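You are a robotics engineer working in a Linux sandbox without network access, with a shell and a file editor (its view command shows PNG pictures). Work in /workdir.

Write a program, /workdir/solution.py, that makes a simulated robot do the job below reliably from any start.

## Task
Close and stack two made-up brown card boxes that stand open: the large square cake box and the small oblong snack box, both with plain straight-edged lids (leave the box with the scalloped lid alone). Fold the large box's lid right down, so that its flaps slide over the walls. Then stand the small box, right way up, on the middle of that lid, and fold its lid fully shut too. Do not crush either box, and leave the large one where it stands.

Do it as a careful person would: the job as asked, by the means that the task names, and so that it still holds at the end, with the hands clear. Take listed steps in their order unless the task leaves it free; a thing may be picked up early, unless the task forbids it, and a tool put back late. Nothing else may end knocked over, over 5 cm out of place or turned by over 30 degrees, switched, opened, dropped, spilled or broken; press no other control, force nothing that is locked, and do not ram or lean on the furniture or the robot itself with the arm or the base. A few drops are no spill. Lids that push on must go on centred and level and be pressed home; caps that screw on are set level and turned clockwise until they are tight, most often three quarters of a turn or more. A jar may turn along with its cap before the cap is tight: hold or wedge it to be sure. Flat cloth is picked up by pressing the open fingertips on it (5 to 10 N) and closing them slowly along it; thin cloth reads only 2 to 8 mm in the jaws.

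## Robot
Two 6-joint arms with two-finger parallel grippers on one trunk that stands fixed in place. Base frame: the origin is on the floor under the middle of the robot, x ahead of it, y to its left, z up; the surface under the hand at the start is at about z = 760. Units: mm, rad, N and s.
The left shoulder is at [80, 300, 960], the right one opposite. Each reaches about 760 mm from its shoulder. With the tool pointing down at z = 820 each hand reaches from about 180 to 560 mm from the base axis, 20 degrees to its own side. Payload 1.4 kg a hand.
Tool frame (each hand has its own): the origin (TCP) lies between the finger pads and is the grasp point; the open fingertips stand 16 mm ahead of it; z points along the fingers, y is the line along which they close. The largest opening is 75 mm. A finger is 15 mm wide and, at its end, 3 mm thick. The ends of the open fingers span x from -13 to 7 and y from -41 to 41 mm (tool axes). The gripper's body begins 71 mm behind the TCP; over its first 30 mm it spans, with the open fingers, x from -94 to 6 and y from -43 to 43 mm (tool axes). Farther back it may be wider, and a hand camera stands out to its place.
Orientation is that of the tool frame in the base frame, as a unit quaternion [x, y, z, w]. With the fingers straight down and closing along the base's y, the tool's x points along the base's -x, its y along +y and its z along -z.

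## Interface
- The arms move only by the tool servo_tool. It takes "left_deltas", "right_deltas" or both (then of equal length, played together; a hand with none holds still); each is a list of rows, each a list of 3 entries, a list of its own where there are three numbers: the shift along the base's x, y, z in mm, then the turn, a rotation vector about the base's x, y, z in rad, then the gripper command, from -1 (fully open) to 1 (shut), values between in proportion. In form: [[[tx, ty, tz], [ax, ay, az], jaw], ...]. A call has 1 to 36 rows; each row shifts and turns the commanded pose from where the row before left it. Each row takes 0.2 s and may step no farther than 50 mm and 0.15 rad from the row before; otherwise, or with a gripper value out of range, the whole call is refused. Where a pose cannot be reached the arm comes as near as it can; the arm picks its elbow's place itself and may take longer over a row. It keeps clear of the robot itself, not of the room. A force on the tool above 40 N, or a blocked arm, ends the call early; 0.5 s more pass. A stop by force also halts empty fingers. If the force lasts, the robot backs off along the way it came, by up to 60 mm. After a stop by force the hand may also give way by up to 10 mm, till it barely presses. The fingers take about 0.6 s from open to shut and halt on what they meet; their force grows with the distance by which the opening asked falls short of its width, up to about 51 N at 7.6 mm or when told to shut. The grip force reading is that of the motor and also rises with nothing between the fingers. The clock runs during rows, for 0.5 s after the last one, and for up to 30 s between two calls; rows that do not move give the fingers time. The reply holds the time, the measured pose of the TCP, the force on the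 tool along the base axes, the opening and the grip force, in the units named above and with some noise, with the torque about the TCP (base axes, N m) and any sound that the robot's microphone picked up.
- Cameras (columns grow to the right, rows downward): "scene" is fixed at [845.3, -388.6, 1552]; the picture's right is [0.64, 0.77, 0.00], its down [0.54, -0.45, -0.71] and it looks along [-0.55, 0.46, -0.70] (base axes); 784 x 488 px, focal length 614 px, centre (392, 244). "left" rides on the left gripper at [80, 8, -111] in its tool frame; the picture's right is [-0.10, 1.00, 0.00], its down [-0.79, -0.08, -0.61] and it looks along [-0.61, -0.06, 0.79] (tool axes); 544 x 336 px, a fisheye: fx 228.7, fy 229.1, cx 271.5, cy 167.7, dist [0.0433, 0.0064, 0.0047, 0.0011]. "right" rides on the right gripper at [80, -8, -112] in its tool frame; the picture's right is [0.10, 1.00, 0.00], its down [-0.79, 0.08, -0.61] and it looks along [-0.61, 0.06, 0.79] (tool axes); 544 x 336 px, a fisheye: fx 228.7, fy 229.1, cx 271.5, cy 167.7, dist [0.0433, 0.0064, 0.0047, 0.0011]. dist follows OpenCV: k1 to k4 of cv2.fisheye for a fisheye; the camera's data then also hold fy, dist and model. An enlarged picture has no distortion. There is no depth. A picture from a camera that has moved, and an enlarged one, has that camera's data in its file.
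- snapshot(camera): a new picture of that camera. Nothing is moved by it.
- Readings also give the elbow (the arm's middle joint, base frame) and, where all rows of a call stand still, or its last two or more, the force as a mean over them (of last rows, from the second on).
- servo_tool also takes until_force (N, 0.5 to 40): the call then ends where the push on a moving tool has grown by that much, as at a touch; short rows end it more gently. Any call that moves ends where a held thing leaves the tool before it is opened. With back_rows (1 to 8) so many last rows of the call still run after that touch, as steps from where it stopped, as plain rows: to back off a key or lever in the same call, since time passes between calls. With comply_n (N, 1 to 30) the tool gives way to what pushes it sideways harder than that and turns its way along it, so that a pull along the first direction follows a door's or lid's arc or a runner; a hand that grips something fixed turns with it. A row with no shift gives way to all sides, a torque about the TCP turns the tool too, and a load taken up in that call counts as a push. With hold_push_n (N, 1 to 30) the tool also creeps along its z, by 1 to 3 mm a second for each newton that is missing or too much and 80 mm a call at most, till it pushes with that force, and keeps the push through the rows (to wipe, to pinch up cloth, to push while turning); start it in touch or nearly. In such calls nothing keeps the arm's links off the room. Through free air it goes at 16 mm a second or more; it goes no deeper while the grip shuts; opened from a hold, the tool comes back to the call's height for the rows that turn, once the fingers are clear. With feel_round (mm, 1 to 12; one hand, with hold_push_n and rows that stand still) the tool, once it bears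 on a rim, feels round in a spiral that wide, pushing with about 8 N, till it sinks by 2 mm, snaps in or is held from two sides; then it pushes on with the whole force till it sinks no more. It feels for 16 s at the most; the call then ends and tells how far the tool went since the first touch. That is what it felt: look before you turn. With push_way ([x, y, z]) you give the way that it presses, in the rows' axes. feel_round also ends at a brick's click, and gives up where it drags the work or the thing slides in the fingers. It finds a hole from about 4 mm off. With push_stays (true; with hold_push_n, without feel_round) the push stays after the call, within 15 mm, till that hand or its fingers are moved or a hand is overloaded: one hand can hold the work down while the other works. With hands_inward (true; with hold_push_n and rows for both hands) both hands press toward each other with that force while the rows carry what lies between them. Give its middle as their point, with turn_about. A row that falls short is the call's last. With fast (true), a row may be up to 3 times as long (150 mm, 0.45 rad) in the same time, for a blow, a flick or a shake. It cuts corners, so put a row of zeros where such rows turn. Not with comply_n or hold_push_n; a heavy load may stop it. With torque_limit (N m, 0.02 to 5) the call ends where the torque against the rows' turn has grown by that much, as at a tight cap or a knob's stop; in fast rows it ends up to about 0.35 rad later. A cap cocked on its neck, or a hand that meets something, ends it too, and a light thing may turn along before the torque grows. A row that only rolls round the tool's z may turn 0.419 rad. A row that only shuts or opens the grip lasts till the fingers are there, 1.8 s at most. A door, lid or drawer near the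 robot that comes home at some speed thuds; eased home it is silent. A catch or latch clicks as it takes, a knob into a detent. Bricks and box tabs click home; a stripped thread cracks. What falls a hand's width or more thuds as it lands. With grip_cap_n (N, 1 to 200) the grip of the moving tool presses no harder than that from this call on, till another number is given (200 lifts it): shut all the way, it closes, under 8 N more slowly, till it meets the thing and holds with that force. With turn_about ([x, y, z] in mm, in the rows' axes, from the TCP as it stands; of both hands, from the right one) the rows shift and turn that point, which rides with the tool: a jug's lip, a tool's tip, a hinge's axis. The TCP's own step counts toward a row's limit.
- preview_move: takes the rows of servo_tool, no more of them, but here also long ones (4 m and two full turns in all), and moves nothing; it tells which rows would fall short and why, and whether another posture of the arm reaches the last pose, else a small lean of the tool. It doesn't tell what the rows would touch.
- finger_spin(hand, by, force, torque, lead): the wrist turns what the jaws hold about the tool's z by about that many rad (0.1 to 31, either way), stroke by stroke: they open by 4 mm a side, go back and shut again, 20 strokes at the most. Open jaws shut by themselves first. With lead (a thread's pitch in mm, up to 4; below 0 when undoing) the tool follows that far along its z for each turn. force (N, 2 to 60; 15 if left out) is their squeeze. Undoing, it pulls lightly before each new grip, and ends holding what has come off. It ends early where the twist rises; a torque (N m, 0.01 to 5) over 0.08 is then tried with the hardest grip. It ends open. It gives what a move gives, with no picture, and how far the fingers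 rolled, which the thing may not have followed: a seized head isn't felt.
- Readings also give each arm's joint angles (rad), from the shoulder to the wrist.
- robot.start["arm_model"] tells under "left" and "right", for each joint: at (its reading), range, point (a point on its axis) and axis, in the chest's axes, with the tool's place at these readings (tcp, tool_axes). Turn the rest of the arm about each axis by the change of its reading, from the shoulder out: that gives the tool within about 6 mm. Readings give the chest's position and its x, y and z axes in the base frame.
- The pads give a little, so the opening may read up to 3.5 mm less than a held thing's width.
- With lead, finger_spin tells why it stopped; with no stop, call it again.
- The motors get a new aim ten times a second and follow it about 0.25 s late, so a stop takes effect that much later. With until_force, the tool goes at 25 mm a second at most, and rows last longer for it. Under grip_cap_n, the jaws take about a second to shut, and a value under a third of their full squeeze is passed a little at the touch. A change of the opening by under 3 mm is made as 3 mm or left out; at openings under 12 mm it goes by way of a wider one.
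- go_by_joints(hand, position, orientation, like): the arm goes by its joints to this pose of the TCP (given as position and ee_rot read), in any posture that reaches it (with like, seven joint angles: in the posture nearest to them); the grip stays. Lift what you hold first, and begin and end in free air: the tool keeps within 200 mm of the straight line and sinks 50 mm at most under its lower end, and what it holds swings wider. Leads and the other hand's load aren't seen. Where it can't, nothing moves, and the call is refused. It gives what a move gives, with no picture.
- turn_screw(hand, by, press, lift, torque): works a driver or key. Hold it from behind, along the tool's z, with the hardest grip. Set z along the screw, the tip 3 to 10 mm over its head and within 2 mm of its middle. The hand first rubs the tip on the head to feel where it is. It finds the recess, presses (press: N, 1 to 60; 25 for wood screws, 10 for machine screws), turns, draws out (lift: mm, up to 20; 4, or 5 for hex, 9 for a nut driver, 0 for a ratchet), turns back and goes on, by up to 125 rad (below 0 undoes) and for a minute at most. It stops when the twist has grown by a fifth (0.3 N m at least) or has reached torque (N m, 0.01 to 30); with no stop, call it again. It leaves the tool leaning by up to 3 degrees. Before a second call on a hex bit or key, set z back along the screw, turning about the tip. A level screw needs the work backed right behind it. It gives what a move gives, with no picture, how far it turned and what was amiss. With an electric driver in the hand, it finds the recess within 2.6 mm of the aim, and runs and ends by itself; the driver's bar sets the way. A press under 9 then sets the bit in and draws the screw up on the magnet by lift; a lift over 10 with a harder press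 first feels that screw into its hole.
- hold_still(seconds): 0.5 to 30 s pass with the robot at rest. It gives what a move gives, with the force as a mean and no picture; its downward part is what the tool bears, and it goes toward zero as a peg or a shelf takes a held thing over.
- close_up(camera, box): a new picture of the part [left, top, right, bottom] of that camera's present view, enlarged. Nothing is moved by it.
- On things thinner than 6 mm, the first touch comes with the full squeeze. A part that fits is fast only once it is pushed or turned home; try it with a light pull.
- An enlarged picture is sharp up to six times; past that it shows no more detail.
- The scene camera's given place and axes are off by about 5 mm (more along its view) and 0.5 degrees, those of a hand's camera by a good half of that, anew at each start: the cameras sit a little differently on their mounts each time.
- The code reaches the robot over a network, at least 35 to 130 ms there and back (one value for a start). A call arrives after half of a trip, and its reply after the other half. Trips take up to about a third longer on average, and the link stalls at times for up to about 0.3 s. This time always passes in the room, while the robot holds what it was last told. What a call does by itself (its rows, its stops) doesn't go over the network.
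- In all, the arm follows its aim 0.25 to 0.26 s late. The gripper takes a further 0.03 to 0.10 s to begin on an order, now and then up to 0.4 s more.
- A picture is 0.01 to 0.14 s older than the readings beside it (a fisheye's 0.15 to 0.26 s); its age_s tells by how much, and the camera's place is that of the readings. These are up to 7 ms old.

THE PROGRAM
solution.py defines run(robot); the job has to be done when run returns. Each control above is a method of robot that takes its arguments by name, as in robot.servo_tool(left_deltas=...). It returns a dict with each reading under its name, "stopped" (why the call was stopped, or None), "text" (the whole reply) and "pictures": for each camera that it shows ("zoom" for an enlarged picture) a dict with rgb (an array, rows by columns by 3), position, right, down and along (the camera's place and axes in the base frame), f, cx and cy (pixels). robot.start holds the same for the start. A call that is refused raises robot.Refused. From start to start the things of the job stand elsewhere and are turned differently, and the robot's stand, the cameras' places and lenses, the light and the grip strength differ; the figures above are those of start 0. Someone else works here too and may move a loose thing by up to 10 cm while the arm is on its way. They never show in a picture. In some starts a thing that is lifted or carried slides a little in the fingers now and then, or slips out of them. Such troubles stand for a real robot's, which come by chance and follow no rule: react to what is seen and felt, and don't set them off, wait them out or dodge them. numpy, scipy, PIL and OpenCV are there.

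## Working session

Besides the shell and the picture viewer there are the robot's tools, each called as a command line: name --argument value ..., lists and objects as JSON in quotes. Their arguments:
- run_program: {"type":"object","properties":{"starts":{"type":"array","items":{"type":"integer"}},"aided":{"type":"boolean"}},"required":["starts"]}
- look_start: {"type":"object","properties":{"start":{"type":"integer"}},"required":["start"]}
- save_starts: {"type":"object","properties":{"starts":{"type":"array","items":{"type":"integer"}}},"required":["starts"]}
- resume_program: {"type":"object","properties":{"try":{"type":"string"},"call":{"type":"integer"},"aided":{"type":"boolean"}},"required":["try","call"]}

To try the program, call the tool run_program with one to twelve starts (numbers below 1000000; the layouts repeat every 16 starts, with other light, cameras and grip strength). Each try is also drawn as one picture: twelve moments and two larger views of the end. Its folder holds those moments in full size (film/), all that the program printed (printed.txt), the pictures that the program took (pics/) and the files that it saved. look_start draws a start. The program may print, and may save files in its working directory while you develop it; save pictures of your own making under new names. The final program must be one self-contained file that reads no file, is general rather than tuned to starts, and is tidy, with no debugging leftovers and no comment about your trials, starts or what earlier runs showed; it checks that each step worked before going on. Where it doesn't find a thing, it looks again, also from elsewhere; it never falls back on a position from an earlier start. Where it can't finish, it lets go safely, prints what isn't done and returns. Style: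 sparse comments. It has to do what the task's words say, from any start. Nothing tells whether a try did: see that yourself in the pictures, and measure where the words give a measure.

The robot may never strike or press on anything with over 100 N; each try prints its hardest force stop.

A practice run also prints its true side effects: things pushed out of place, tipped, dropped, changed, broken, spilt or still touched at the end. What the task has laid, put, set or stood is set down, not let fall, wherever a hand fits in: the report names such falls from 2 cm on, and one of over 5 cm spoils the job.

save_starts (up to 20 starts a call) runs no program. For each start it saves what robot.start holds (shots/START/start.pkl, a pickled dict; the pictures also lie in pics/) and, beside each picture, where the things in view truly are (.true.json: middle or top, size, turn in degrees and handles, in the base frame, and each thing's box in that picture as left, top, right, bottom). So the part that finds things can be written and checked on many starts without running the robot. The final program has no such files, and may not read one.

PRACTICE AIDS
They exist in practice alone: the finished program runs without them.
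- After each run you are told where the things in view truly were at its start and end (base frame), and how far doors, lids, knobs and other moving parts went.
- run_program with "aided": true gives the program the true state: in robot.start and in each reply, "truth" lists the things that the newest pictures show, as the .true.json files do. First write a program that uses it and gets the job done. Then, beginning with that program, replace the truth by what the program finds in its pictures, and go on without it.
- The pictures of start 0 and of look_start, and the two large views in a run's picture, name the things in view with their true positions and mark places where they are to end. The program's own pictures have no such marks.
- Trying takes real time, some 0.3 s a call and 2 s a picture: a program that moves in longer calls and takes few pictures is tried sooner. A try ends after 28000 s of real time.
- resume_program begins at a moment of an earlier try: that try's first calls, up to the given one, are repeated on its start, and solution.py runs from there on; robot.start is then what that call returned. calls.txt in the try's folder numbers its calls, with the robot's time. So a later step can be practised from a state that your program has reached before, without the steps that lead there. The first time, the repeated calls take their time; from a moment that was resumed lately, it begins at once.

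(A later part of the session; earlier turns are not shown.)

View /workdir/v.png

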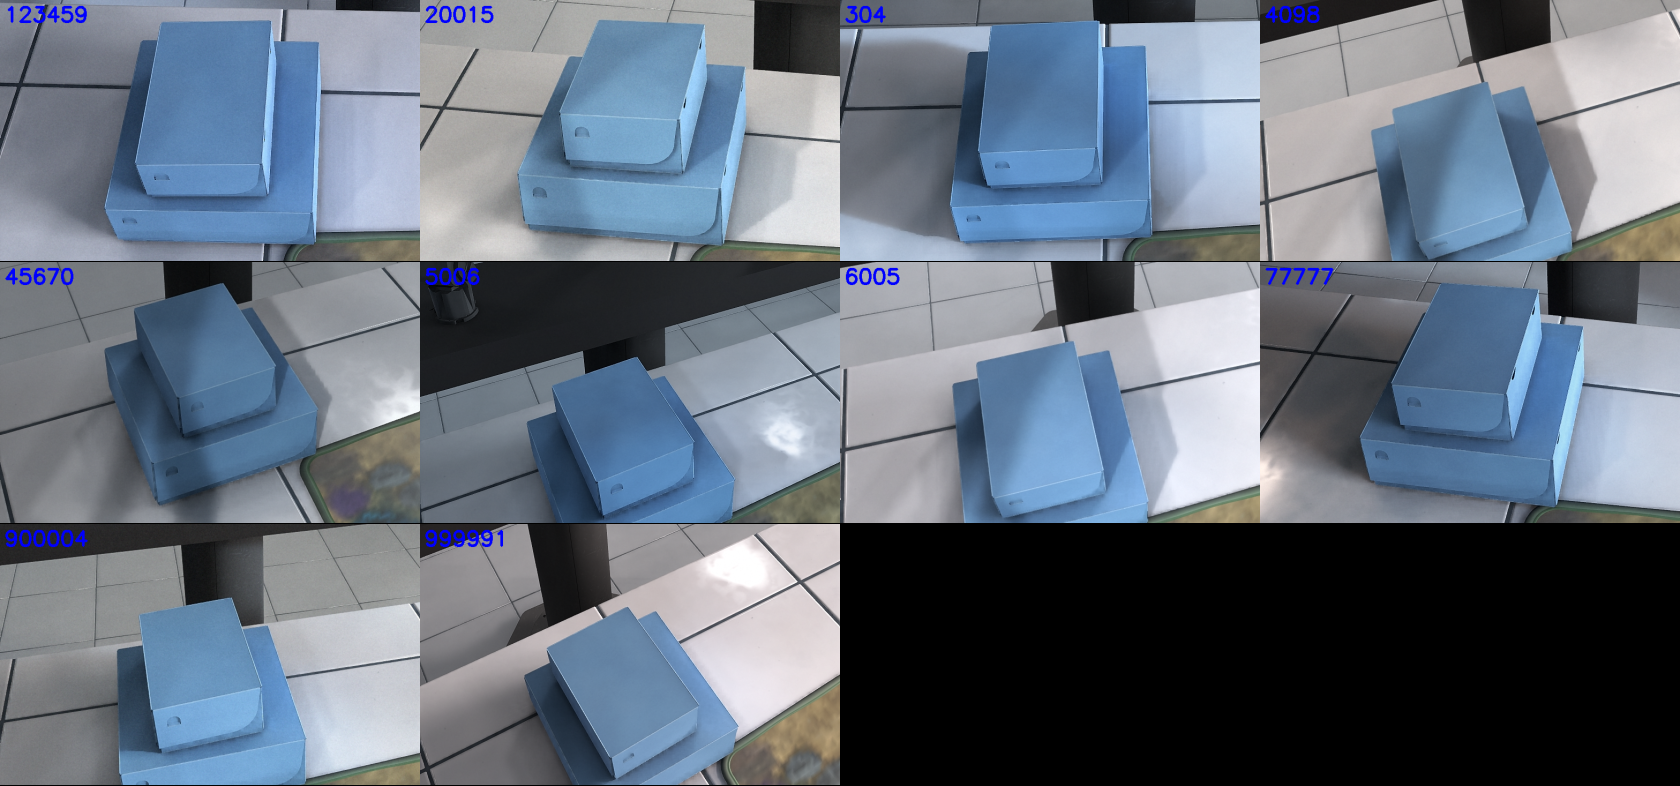

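View /workdir/runs/022_start123459/film.png

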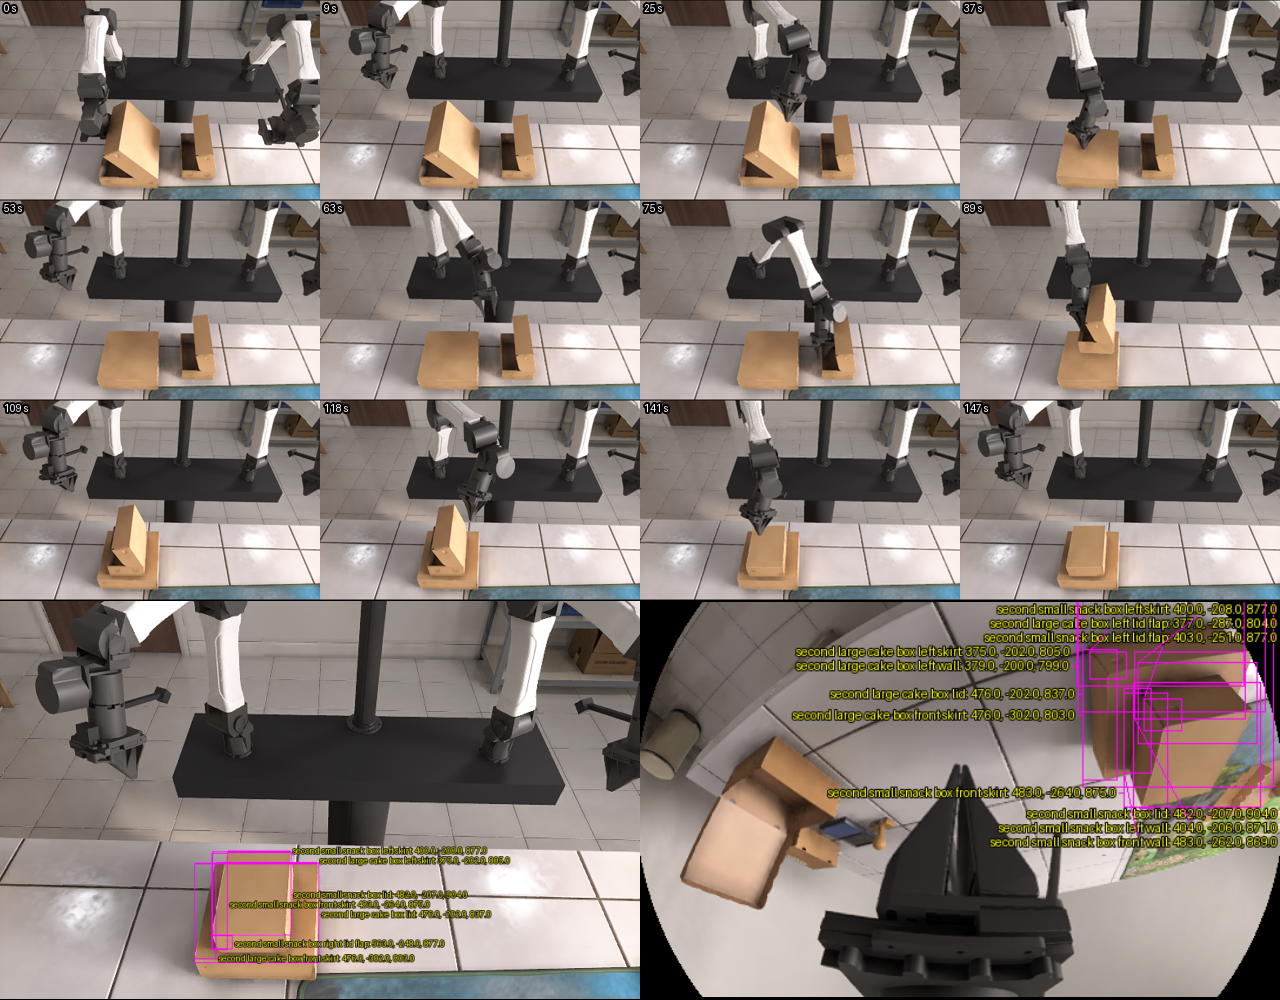

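run_program --starts '[31000,7001,250010,843,654316,88893]' --aided false

```text
start 31000: the program ran to its end; ended at 156 s after 90 calls; force stops 0; side effects: none; picture: runs/023_start31000/film.png
truly, at the start (base frame, mm): second large cake box lid middle [567.0, -156.0, 920.0], turned to 34.4 degrees (shut 90.0, open -30.0); small snack box middle [550.0, 40.0, 760.0], turned 0.0 degrees; top of the cake box stack top [567.0, -154.0, 920.0], turned 0.0 degrees; second small snack box lid middle [550.0, 84.0, 884.0], turned to 14.0 degrees (shut 90.0, open -30.0); second large cake box left front flap middle [474.0, -263.0, 799.0], turned to 89.7 degrees (shut 0.0, open 90.0); second large cake box left lid flap middle [468.0, -228.0, 972.0], turned to 89.3 degrees (shut 0.0, open 90.0); second large cake box left skirt middle [467.0, -182.0, 901.0], turned to 89.3 degrees (shut 0.0, open 90.0); second large cake box left wall middle [472.0, -200.0, 797.0], turned to 89.3 degrees (shut 0.0, open 90.0); second small snack box left skirt middle [468.0, 57.0, 878.0], turned to 89.3 degrees (shut 0.0, open 90.0); second small snack box left back flap middle [473.0, 72.0, 792.0], turned to 89.6 degrees (shut 0.0, open 90.0); second large cake box left back flap middle [474.0, -128.0, 796.0], turned to 89.7 degrees (shut 0.0, open 90.0); second small snack box left lid flap middle [470.0, 49.0, 920.0], turned to 89.3 degrees (shut 0.0, open 90.0); second small snack box back wall middle [550.0, 97.0, 794.0], turned to 89.3 degrees (shut 0.0, open 90.0); second large cake box front wall middle [569.0, -299.0, 799.0], turned to 89.3 degrees (shut 0.0, open 90.0); second small snack box left wall middle [471.0, 40.0, 793.0], turned to 89.3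 degrees (shut 0.0, open 90.0); second large cake box front skirt middle [566.0, -237.0, 986.0], turned to 89.3 degrees (shut 0.0, open 90.0)
truly, at the end (base frame, mm): second large cake box lid middle [570.0, -203.0, 837.0], turned to 89.8 degrees (shut 90.0, open -30.0); small snack box middle [568.0, -202.0, 838.0], turned 0.0 degrees; top of the cake box stack top [570.0, -202.0, 838.0], turned 0.0 degrees; second small snack box lid middle [568.0, -205.0, 905.0], turned to 90.1 degrees (shut 90.0, open -30.0); second small snack box left lid flap middle [488.0, -247.0, 877.0], turned to 89.3 degrees (shut 0.0, open 90.0); second large cake box left lid flap middle [471.0, -287.0, 804.0], turned to 89.3 degrees (shut 0.0, open 90.0); second small snack box left front flap middle [491.0, -233.0, 871.0], turned to 89.6 degrees (shut 0.0, open 90.0); second small snack box left skirt middle [486.0, -205.0, 877.0], turned to 89.3 degrees (shut 0.0, open 90.0); second small snack box left wall middle [490.0, -203.0, 871.0], turned to 89.4 degrees (shut 0.0, open 90.0); second large cake box left skirt middle [470.0, -202.0, 805.0], turned to 89.3 degrees (shut 0.0, open 90.0); second small snack box front skirt middle [569.0, -262.0, 875.0], turned to 89.3 degrees (shut 0.0, open 90.0); second small snack box left back flap middle [491.0, -171.0, 870.0], turned to 89.6 degrees (shut 0.0, open 90.0); second large cake box left wall middle [473.0, -201.0, 799.0], turned to 89.5 degrees (shut 0.0, open 90.0); second small snack box front wall middle [569.0, -259.0, 869.0], turned to 89.3 degrees (shut 0.0, open 90.0); second large cake box front skirt middle [570.0, -302.0, 803.0], turned to 89.3 degrees (shut 0.0, open 90.0); second large cake box front wall middle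 [570.0, -299.0, 797.0], turned to 89.6 degrees (shut 0.0, open 90.0)
truly, parts that move: second large cake box lid turns from 90 (shut) to -30 (open) degrees: 34.4 at the start, 34.4 to 89.8 on the way, 89.8 at the end; second small snack box lid turns from 90 (shut) to -30 (open) degrees: 14 at the start, 14 to 90.1 on the way, 90.1 at the end; second large cake box left front flap turns from 0 (shut) to 90 (open) degrees: 89.7 at the start, 89.7 to 89.7 on the way, 89.7 at the end; second large cake box left lid flap turns from 0 (shut) to 90 (open) degrees: 89.3 at the start, 89.3 to 89.3 on the way, 89.3 at the end; second large cake box left skirt turns from 0 (shut) to 90 (open) degrees: 89.3 at the start, 89.3 to 89.3 on the way, 89.3 at the end; second large cake box left wall turns from 0 (shut) to 90 (open) degrees: 89.3 at the start, 89.3 to 89.5 on the way, 89.5 at the end; second small snack box left skirt turns from 0 (shut) to 90 (open) degrees: 89.3 at the start, 89.3 to 89.3 on the way, 89.3 at the end; second small snack box left back flap turns from 0 (shut) to 90 (open) degrees: 89.6 at the start, 89.6 to 89.6 on the way, 89.6 at the end

start 7001: the program ran to its end; ended at 139 s after 82 calls; force stops 0; side effects: none; picture: runs/023_start7001/film.png
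truly, at the start (base frame, mm): second large cake box lid middle [467.0, -6.0, 920.0], turned to 34.4 degrees (shut 90.0, open -30.0); small snack box middle [450.0, 190.0, 760.0], turned 0.0 degrees; top of the cake box stack top [467.0, -4.0, 920.0], turned 0.0 degrees; second small snack box lid middle [450.0, 234.0, 884.0], turned to 14.0 degrees (shut 90.0, open -30.0); second small snack box left skirt middle [368.0, 207.0, 878.0], turned to 89.3 degrees (shut 0.0, open 90.0); second small snack box left lid flap middle [370.0, 199.0, 920.0], turned to 89.3 degrees (shut 0.0, open 90.0); second small snack box back wall middle [450.0, 247.0, 794.0], turned to 89.3 degrees (shut 0.0, open 90.0); second small snack box left back flap middle [373.0, 222.0, 792.0], turned to 89.6 degrees (shut 0.0, open 90.0); second small snack box front skirt middle [450.0, 194.0, 934.0], turned to 89.3 degrees (shut 0.0, open 90.0); second small snack box left wall middle [371.0, 190.0, 793.0], turned to 89.3 degrees (shut 0.0, open 90.0); second small snack box right skirt middle [532.0, 207.0, 878.0], turned to 89.3 degrees (shut 0.0, open 90.0); second small snack box right lid flap middle [530.0, 199.0, 920.0], turned to 89.3 degrees (shut 0.0, open 90.0); second small snack box left front flap middle [373.0, 160.0, 795.0], turned to 89.6 degrees (shut 0.0, open 90.0); second small snack box right back flap middle [527.0, 222.0, 792.0], turned to 89.6 degrees (shut 0.0, open 90.0); second large cake box front wall middle [469.0, -149.0, 799.0], turned to 89.3 degrees (shut 0.0, open 90.0); second small snack box right wall middle [529.0, 190.0, 793.0], turned to 89.3 degrees (shut 0.0, open 90.0)
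truly, at the end (base frame, mm): second large cake box lid middle [472.0, -54.0, 837.0], turned to 89.8 degrees (shut 90.0, open -30.0); small snack box middle [477.0, -47.0, 838.0], turned 0.0 degrees; top of the cake box stack top [472.0, -53.0, 838.0], turned 0.0 degrees; second small snack box lid middle [477.0, -50.0, 905.0], turned to 90.1 degrees (shut 90.0, open -30.0); scalloped lunch box front wall middle [412.0, -641.0, 797.0], turned to 89.3 degrees (shut 0.0, open 90.0); second large cake box left lid flap middle [373.0, -138.0, 804.0], turned to 89.3 degrees (shut 0.0, open 90.0); scalloped lunch box right front flap middle [325.0, -678.0, 798.0], turned to 89.7 degrees (shut 0.0, open 90.0); second small snack box left lid flap middle [397.0, -92.0, 877.0], turned to 89.3 degrees (shut 0.0, open 90.0); second large cake box front skirt middle [472.0, -153.0, 803.0], turned to 89.3 degrees (shut 0.0, open 90.0); second small snack box left front flap middle [400.0, -77.0, 871.0], turned to 89.6 degrees (shut 0.0, open 90.0); second large cake box front wall middle [472.0, -150.0, 797.0], turned to 89.6 degrees (shut 0.0, open 90.0); second small snack box front skirt middle [477.0, -107.0, 875.0], turned to 89.3 degrees (shut 0.0, open 90.0); second small snack box front wall middle [477.0, -104.0, 870.0], turned to 89.3 degrees (shut 0.0, open 90.0); scalloped lunch box right wall middle [326.0, -733.0, 797.0], turned to 89.3 degrees (shut 0.0, open 90.0); second small snack box left skirt middle [395.0, -49.0, 877.0], turned to 89.3 degrees (shut 0.0, open 90.0); second small snack box left wall middle [399.0, -47.0, 871.0], turned to 89.4 degrees (shut 0.0, open 90.0)
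truly, parts that move: second large cake box lid turns from 90 (shut) to -30 (open) degrees: 34.4 at the start, 34.4 to 89.8 on the way, 89.8 at the end; second small snack box lid turns from 90 (shut) to -30 (open) degrees: 14 at the start, 14 to 90.1 on the way, 90.1 at the end; second small snack box left skirt turns from 0 (shut) to 90 (open) degrees: 89.3 at the start, 89.3 to 89.3 on the way, 89.3 at the end; second small snack box left lid flap turns from 0 (shut) to 90 (open) degrees: 89.3 at the start, 89.3 to 89.3 on the way, 89.3 at the end; second small snack box back wall turns from 0 (shut) to 90 (open) degrees: 89.3 at the start, 89.3 to 90.7 on the way, 90.7 at the end; second small snack box left back flap turns from 0 (shut) to 90 (open) degrees: 89.6 at the start, 89.6 to 89.6 on the way, 89.6 at the end; second small snack box front skirt turns from 0 (shut) to 90 (open) degrees: 89.3 at the start, 89.3 to 89.3 on the way, 89.3 at the end; second small snack box left wall turns from 0 (shut) to 90 (open) degrees: 89.3 at the start, 89.3 to 89.4 on the way, 89.4 at the end

start 250010: the program ran to its end; ended at 146 s after 87 calls; force stops 0; side effects: none; picture: runs/023_start250010/film.png
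truly, at the start (base frame, mm): second large cake box lid middle [467.0, -56.0, 920.0], turned to 34.4 degrees (shut 90.0, open -30.0); small snack box middle [450.0, 140.0, 760.0], turned 0.0 degrees; top of the cake box stack top [467.0, -54.0, 920.0], turned 0.0 degrees; second small snack box lid middle [450.0, 184.0, 884.0], turned to 14.0 degrees (shut 90.0, open -30.0); second small snack box left skirt middle [368.0, 157.0, 878.0], turned to 89.3 degrees (shut 0.0, open 90.0); second small snack box back wall middle [450.0, 197.0, 794.0], turned to 89.3 degrees (shut 0.0, open 90.0); second large cake box front wall middle [469.0, -199.0, 799.0], turned to 89.3 degrees (shut 0.0, open 90.0); second small snack box left lid flap middle [370.0, 149.0, 920.0], turned to 89.3 degrees (shut 0.0, open 90.0); second small snack box left back flap middle [373.0, 172.0, 792.0], turned to 89.6 degrees (shut 0.0, open 90.0); second large cake box left front flap middle [374.0, -163.0, 799.0], turned to 89.7 degrees (shut 0.0, open 90.0); second small snack box front skirt middle [450.0, 144.0, 934.0], turned to 89.3 degrees (shut 0.0, open 90.0); second small snack box left wall middle [371.0, 140.0, 793.0], turned to 89.3 degrees (shut 0.0, open 90.0); second small snack box right skirt middle [532.0, 157.0, 878.0], turned to 89.3 degrees (shut 0.0, open 90.0); second large cake box left lid flap middle [368.0, -128.0, 972.0], turned to 89.3 degrees (shut 0.0, open 90.0); second small snack box right lid flap middle [530.0, 149.0, 920.0], turned to 89.3 degrees (shut 0.0, open 90.0); second small snack box right back flap middle [527.0, 172.0, 792.0], turned to 89.6 degrees (shut 0.0, open 90.0)
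truly, at the end (base frame, mm): second large cake box lid middle [477.0, -107.0, 837.0], turned to 89.8 degrees (shut 90.0, open -30.0); small snack box middle [480.0, -108.0, 838.0], turned 0.0 degrees; second small snack box lid middle [480.0, -111.0, 904.0], turned to 90.1 degrees (shut 90.0, open -30.0); second small snack box left lid flap middle [400.0, -154.0, 877.0], turned to 89.3 degrees (shut 0.0, open 90.0); second large cake box left lid flap middle [379.0, -192.0, 804.0], turned to 89.3 degrees (shut 0.0, open 90.0); second small snack box front skirt middle [481.0, -168.0, 875.0], turned to 89.3 degrees (shut 0.0, open 90.0); second small snack box front wall middle [481.0, -166.0, 869.0], turned to 89.3 degrees (shut 0.0, open 90.0); second large cake box front skirt middle [477.0, -207.0, 803.0], turned to 89.3 degrees (shut 0.0, open 90.0); second small snack box left skirt middle [398.0, -111.0, 877.0], turned to 89.3 degrees (shut 0.0, open 90.0); second large cake box front wall middle [477.0, -204.0, 797.0], turned to 89.6 degrees (shut 0.0, open 90.0); second small snack box left wall middle [401.0, -109.0, 871.0], turned to 89.4 degrees (shut 0.0, open 90.0); scalloped lunch box front wall middle [412.0, -691.0, 797.0], turned to 89.3 degrees (shut 0.0, open 90.0); second large cake box left skirt middle [377.0, -107.0, 805.0], turned to 89.3 degrees (shut 0.0, open 90.0); scalloped lunch box right front flap middle [325.0, -728.0, 798.0], turned to 89.7 degrees (shut 0.0, open 90.0); second small snack box left back flap middle [403.0, -77.0, 870.0], turned to 89.6 degrees (shut 0.0, open 90.0); second large cake box left wall middle [380.0, -105.0, 799.0], turned to 89.5 degrees (shut 0.0, open 90.0)
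truly, parts that move: second large cake box lid turns from 90 (shut) to -30 (open) degrees: 34.4 at the start, 34.4 to 89.8 on the way, 89.8 at the end; second small snack box lid turns from 90 (shut) to -30 (open) degrees: 14 at the start, 14 to 90.1 on the way, 90.1 at the end; second small snack box left skirt turns from 0 (shut) to 90 (open) degrees: 89.3 at the start, 89.3 to 89.3 on the way, 89.3 at the end; second small snack box back wall turns from 0 (shut) to 90 (open) degrees: 89.3 at the start, 89.3 to 90.7 on the way, 90.7 at the end; second large cake box front wall turns from 0 (shut) to 90 (open) degrees: 89.3 at the start, 89.3 to 89.6 on the way, 89.6 at the end; second small snack box left lid flap turns from 0 (shut) to 90 (open) degrees: 89.3 at the start, 89.3 to 89.3 on the way, 89.3 at the end; second small snack box left back flap turns from 0 (shut) to 90 (open) degrees: 89.6 at the start, 89.6 to 89.6 on the way, 89.6 at the end; second large cake box left front flap turns from 0 (shut) to 90 (open) degrees: 89.7 at the start, 89.7 to 89.7 on the way, 89.7 at the end

start 843: the program ran to its end; ended at 138 s after 83 calls; force stops 0; side effects: none; picture: runs/023_start843/film.png
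truly, at the start (base frame, mm): second large cake box lid middle [417.0, -106.0, 920.0], turned to 34.4 degrees (shut 90.0, open -30.0); small snack box middle [400.0, 90.0, 760.0], turned 0.0 degrees; top of the cake box stack top [417.0, -104.0, 920.0], turned 0.0 degrees; second small snack box lid middle [400.0, 134.0, 884.0], turned to 14.0 degrees (shut 90.0, open -30.0); second large cake box front wall middle [419.0, -249.0, 799.0], turned to 89.3 degrees (shut 0.0, open 90.0); second large cake box left front flap middle [324.0, -213.0, 799.0], turned to 89.7 degrees (shut 0.0, open 90.0); second large cake box front skirt middle [416.0, -187.0, 986.0], turned to 89.3 degrees (shut 0.0, open 90.0); second large cake box right front flap middle [515.0, -213.0, 802.0], turned to 89.7 degrees (shut 0.0, open 90.0); second small snack box back wall middle [400.0, 147.0, 794.0], turned to 89.3 degrees (shut 0.0, open 90.0); second large cake box left skirt middle [317.0, -132.0, 901.0], turned to 89.3 degrees (shut 0.0, open 90.0); second large cake box left wall middle [322.0, -150.0, 797.0], turned to 89.3 degrees (shut 0.0, open 90.0); second large cake box right lid flap middle [515.0, -178.0, 976.0], turned to 89.3 degrees (shut 0.0, open 90.0); large cake box middle [420.0, -150.0, 762.0], turned 0.0 degrees; second large cake box right skirt middle [518.0, -132.0, 905.0], turned to 89.3 degrees (shut 0.0, open 90.0); second small snack box left skirt middle [318.0, 107.0, 878.0], turned to 89.3 degrees (shut 0.0, open 90.0); second large cake box right wall middle [517.0, -150.0, 801.0], turned to 89.3 degrees (shut 0.0, open 90.0)
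truly, at the end (base frame, mm): second large cake box lid middle [420.0, -153.0, 837.0], turned to 89.8 degrees (shut 90.0, open -30.0); small snack box middle [425.0, -156.0, 838.0], turned 1.0 degrees; second small snack box lid middle [425.0, -159.0, 904.0], turned to 90.1 degrees (shut 90.0, open -30.0); second small snack box left lid flap middle [345.0, -202.0, 877.0], turned to 89.3 degrees (shut 0.0, open 90.0); second large cake box left lid flap middle [322.0, -237.0, 804.0], turned to 89.3 degrees (shut 0.0, open 90.0); second small snack box left front flap middle [348.0, -188.0, 871.0], turned to 89.6 degrees (shut 0.0, open 90.0); second small snack box front skirt middle [425.0, -216.0, 875.0], turned to 89.3 degrees (shut 0.0, open 90.0); second small snack box front wall middle [425.0, -214.0, 869.0], turned to 89.3 degrees (shut 0.0, open 90.0); second large cake box front skirt middle [420.0, -252.0, 803.0], turned to 89.3 degrees (shut 0.0, open 90.0); second large cake box front wall middle [420.0, -249.0, 797.0], turned to 89.6 degrees (shut 0.0, open 90.0); second small snack box left skirt middle [343.0, -160.0, 877.0], turned to 89.3 degrees (shut 0.0, open 90.0); second small snack box left wall middle [346.0, -158.0, 871.0], turned to 89.4 degrees (shut 0.0, open 90.0); second small snack box left back flap middle [347.0, -126.0, 870.0], turned to 89.6 degrees (shut 0.0, open 90.0); second small snack box right lid flap middle [506.0, -200.0, 877.0], turned to 89.3 degrees (shut 0.0, open 90.0); second large cake box left skirt middle [320.0, -153.0, 805.0], turned to 89.3 degrees (shut 0.0, open 90.0); second large cake box left wall middle [323.0, -151.0, 799.0], turned to 89.5 degrees (shut 0.0, open 90.0)
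truly, parts that move: second large cake box lid turns from 90 (shut) to -30 (open) degrees: 34.4 at the start, 34.4 to 89.8 on the way, 89.8 at the end; second small snack box lid turns from 90 (shut) to -30 (open) degrees: 14 at the start, 14 to 90.1 on the way, 90.1 at the end; second large cake box front wall turns from 0 (shut) to 90 (open) degrees: 89.3 at the start, 89.3 to 89.6 on the way, 89.6 at the end; second large cake box left front flap turns from 0 (shut) to 90 (open) degrees: 89.7 at the start, 89.7 to 89.7 on the way, 89.7 at the end; second large cake box front skirt turns from 0 (shut) to 90 (open) degrees: 89.3 at the start, 89.3 to 89.3 on the way, 89.3 at the end; second large cake box right front flap turns from 0 (shut) to 90 (open) degrees: 89.7 at the start, 89.7 to 89.7 on the way, 89.7 at the end; second small snack box back wall turns from 0 (shut) to 90 (open) degrees: 89.3 at the start, 89.3 to 90.7 on the way, 90.7 at the end; second large cake box left skirt turns from 0 (shut) to 90 (open) degrees: 89.3 at the start, 89.3 to 89.3 on the way, 89.3 at the end

start 654316: the program ran to its end; ended at 144 s after 90 calls; force stops 0; side effects: none; picture: runs/023_start654316/film.png
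truly, at the start (base frame, mm): second large cake box lid middle [517.0, -156.0, 920.0], turned to 34.4 degrees (shut 90.0, open -30.0); small snack box middle [500.0, 40.0, 760.0], turned 0.0 degrees; top of the cake box stack top [517.0, -154.0, 920.0], turned 0.0 degrees; second small snack box lid middle [500.0, 84.0, 884.0], turned to 14.0 degrees (shut 90.0, open -30.0); second large cake box left front flap middle [424.0, -263.0, 799.0], turned to 89.7 degrees (shut 0.0, open 90.0); second large cake box left lid flap middle [418.0, -228.0, 972.0], turned to 89.3 degrees (shut 0.0, open 90.0); second large cake box left skirt middle [417.0, -182.0, 901.0], turned to 89.3 degrees (shut 0.0, open 90.0); second large cake box left wall middle [422.0, -200.0, 797.0], turned to 89.3 degrees (shut 0.0, open 90.0); second large cake box left back flap middle [424.0, -128.0, 796.0], turned to 89.7 degrees (shut 0.0, open 90.0); second large cake box front wall middle [519.0, -299.0, 799.0], turned to 89.3 degrees (shut 0.0, open 90.0); second large cake box front skirt middle [516.0, -237.0, 986.0], turned to 89.3 degrees (shut 0.0, open 90.0); second small snack box left skirt middle [418.0, 57.0, 878.0], turned to 89.3 degrees (shut 0.0, open 90.0); second small snack box back wall middle [500.0, 97.0, 794.0], turned to 89.3 degrees (shut 0.0, open 90.0); second small snack box left back flap middle [423.0, 72.0, 792.0], turned to 89.6 degrees (shut 0.0, open 90.0); second small snack box left lid flap middle [420.0, 49.0, 920.0], turned to 89.3 degrees (shut 0.0, open 90.0); large cake box middle [520.0, -200.0, 762.0], turned 0.0 degrees
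truly, at the end (base frame, mm): second large cake box lid middle [520.0, -203.0, 837.0], turned to 89.8 degrees (shut 90.0, open -30.0); small snack box middle [528.0, -205.0, 838.0], turned 0.0 degrees; second small snack box lid middle [528.0, -208.0, 904.0], turned to 90.1 degrees (shut 90.0, open -30.0); second small snack box left lid flap middle [448.0, -250.0, 877.0], turned to 89.3 degrees (shut 0.0, open 90.0); second large cake box left lid flap middle [421.0, -287.0, 804.0], turned to 89.3 degrees (shut 0.0, open 90.0); second small snack box left front flap middle [450.0, -236.0, 871.0], turned to 89.6 degrees (shut 0.0, open 90.0); second small snack box left skirt middle [446.0, -207.0, 877.0], turned to 89.3 degrees (shut 0.0, open 90.0); second small snack box left wall middle [449.0, -206.0, 871.0], turned to 89.4 degrees (shut 0.0, open 90.0); second small snack box front skirt middle [528.0, -265.0, 875.0], turned to 89.3 degrees (shut 0.0, open 90.0); second small snack box front wall middle [528.0, -262.0, 869.0], turned to 89.3 degrees (shut 0.0, open 90.0); second large cake box front skirt middle [520.0, -302.0, 803.0], turned to 89.3 degrees (shut 0.0, open 90.0); second large cake box left skirt middle [420.0, -202.0, 805.0], turned to 89.3 degrees (shut 0.0, open 90.0); second small snack box left back flap middle [450.0, -174.0, 870.0], turned to 89.6 degrees (shut 0.0, open 90.0); second large cake box left wall middle [423.0, -200.0, 799.0], turned to 89.5 degrees (shut 0.0, open 90.0); first creased box blank right front flap middle [422.0, 713.0, 792.0], turned to 65.6 degrees (shut 0.0, open 90.0); second creased box blank right front flap middle [425.0, 716.0, 793.0], turned to 63.9 degrees (shut 0.0, open 90.0)
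truly, parts that move: second large cake box lid turns from 90 (shut) to -30 (open) degrees: 34.4 at the start, 34.4 to 89.9 on the way, 89.8 at the end; second small snack box lid turns from 90 (shut) to -30 (open) degrees: 14 at the start, 14 to 90.1 on the way, 90.1 at the end; second large cake box left front flap turns from 0 (shut) to 90 (open) degrees: 89.7 at the start, 89.7 to 89.7 on the way, 89.7 at the end; second large cake box left lid flap turns from 0 (shut) to 90 (open) degrees: 89.3 at the start, 89.3 to 89.3 on the way, 89.3 at the end; second large cake box left skirt turns from 0 (shut) to 90 (open) degrees: 89.3 at the start, 89.3 to 89.3 on the way, 89.3 at the end; second large cake box left wall turns from 0 (shut) to 90 (open) degrees: 89.3 at the start, 89.3 to 89.5 on the way, 89.5 at the end; second large cake box left back flap turns from 0 (shut) to 90 (open) degrees: 89.7 at the start, 89.7 to 89.7 on the way, 89.7 at the end; second large cake box front wall turns from 0 (shut) to 90 (open) degrees: 89.3 at the start, 89.3 to 89.6 on the way, 89.6 at the end

start 88893: the program ran to its end; ended at 148 s after 88 calls; force stops 0; side effects: none; picture: runs/023_start88893/film.png
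truly, at the start (base frame, mm): second large cake box lid middle [517.0, -156.0, 920.0], turned to 34.4 degrees (shut 90.0, open -30.0); small snack box middle [500.0, 40.0, 760.0], turned 0.0 degrees; top of the cake box stack top [517.0, -154.0, 920.0], turned 0.0 degrees; second small snack box lid middle [500.0, 84.0, 884.0], turned to 14.0 degrees (shut 90.0, open -30.0); second large cake box left front flap middle [424.0, -263.0, 799.0], turned to 89.7 degrees (shut 0.0, open 90.0); second large cake box left lid flap middle [418.0, -228.0, 972.0], turned to 89.3 degrees (shut 0.0, open 90.0); second large cake box left skirt middle [417.0, -182.0, 901.0], turned to 89.3 degrees (shut 0.0, open 90.0); second large cake box left wall middle [422.0, -200.0, 797.0], turned to 89.3 degrees (shut 0.0, open 90.0); second large cake box left back flap middle [424.0, -128.0, 796.0], turned to 89.7 degrees (shut 0.0, open 90.0); second large cake box front wall middle [519.0, -299.0, 799.0], turned to 89.3 degrees (shut 0.0, open 90.0); second large cake box front skirt middle [516.0, -237.0, 986.0], turned to 89.3 degrees (shut 0.0, open 90.0); second small snack box left skirt middle [418.0, 57.0, 878.0], turned to 89.3 degrees (shut 0.0, open 90.0); second small snack box back wall middle [500.0, 97.0, 794.0], turned to 89.3 degrees (shut 0.0, open 90.0); second small snack box left back flap middle [423.0, 72.0, 792.0], turned to 89.6 degrees (shut 0.0, open 90.0); second small snack box left lid flap middle [420.0, 49.0, 920.0], turned to 89.3 degrees (shut 0.0, open 90.0); large cake box middle [520.0, -200.0, 762.0], turned 0.0 degrees
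truly, at the end (base frame, mm): second large cake box lid middle [520.0, -203.0, 837.0], turned to 89.8 degrees (shut 90.0, open -30.0); small snack box middle [521.0, -201.0, 838.0], turned 1.0 degrees; second small snack box lid middle [521.0, -205.0, 905.0], turned to 90.1 degrees (shut 90.0, open -30.0); second small snack box left lid flap middle [441.0, -248.0, 877.0], turned to 89.3 degrees (shut 0.0, open 90.0); second large cake box left lid flap middle [421.0, -287.0, 804.0], turned to 89.3 degrees (shut 0.0, open 90.0); second small snack box left front flap middle [444.0, -233.0, 871.0], turned to 89.6 degrees (shut 0.0, open 90.0); second large cake box left front flap middle [424.0, -264.0, 799.0], turned to 89.7 degrees (shut 0.0, open 90.0); second small snack box left skirt middle [439.0, -205.0, 877.0], turned to 89.3 degrees (shut 0.0, open 90.0); second small snack box left wall middle [442.0, -203.0, 871.0], turned to 89.4 degrees (shut 0.0, open 90.0); second small snack box front skirt middle [522.0, -262.0, 875.0], turned to 89.3 degrees (shut 0.0, open 90.0); second small snack box front wall middle [522.0, -259.0, 869.0], turned to 89.3 degrees (shut 0.0, open 90.0); second small snack box left back flap middle [443.0, -171.0, 870.0], turned to 89.6 degrees (shut 0.0, open 90.0); second large cake box left skirt middle [419.0, -202.0, 805.0], turned to 89.3 degrees (shut 0.0, open 90.0); second large cake box front skirt middle [520.0, -302.0, 803.0], turned to 89.3 degrees (shut 0.0, open 90.0); second large cake box left wall middle [423.0, -201.0, 799.0], turned to 89.5 degrees (shut 0.0, open 90.0); second large cake box front wall middle [520.0, -299.0, 797.0], turned to 89.6 degrees (shut 0.0, open 90.0)
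truly, parts that move: second large cake box lid turns from 90 (shut) to -30 (open) degrees: 34.4 at the start, 34.4 to 89.8 on the way, 89.8 at the end; second small snack box lid turns from 90 (shut) to -30 (open) degrees: 14 at the start, 14 to 90.1 on the way, 90.1 at the end; second large cake box left front flap turns from 0 (shut) to 90 (open) degrees: 89.7 at the start, 89.7 to 89.7 on the way, 89.7 at the end; second large cake box left lid flap turns from 0 (shut) to 90 (open) degrees: 89.3 at the start, 89.3 to 89.3 on the way, 89.3 at the end; second large cake box left skirt turns from 0 (shut) to 90 (open) degrees: 89.3 at the start, 89.3 to 89.3 on the way, 89.3 at the end; second large cake box left wall turns from 0 (shut) to 90 (open) degrees: 89.3 at the start, 89.3 to 89.5 on the way, 89.5 at the end; second large cake box left back flap turns from 0 (shut) to 90 (open) degrees: 89.7 at the start, 89.7 to 89.7 on the way, 89.7 at the end; second large cake box front wall turns from 0 (shut) to 90 (open) degrees: 89.3 at the start, 89.3 to 89.6 on the way, 89.6 at the end
```

```bash
cd /workdir && md5sum solution.py dev/bak/final_v1.py && python3 -m py_compile solution.py && echo ok
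```

```text
f0335cc475f57d0c292a3918d88a6311  solution.py
f0335cc475f57d0c292a3918d88a6311  dev/bak/final_v1.py
ok
```

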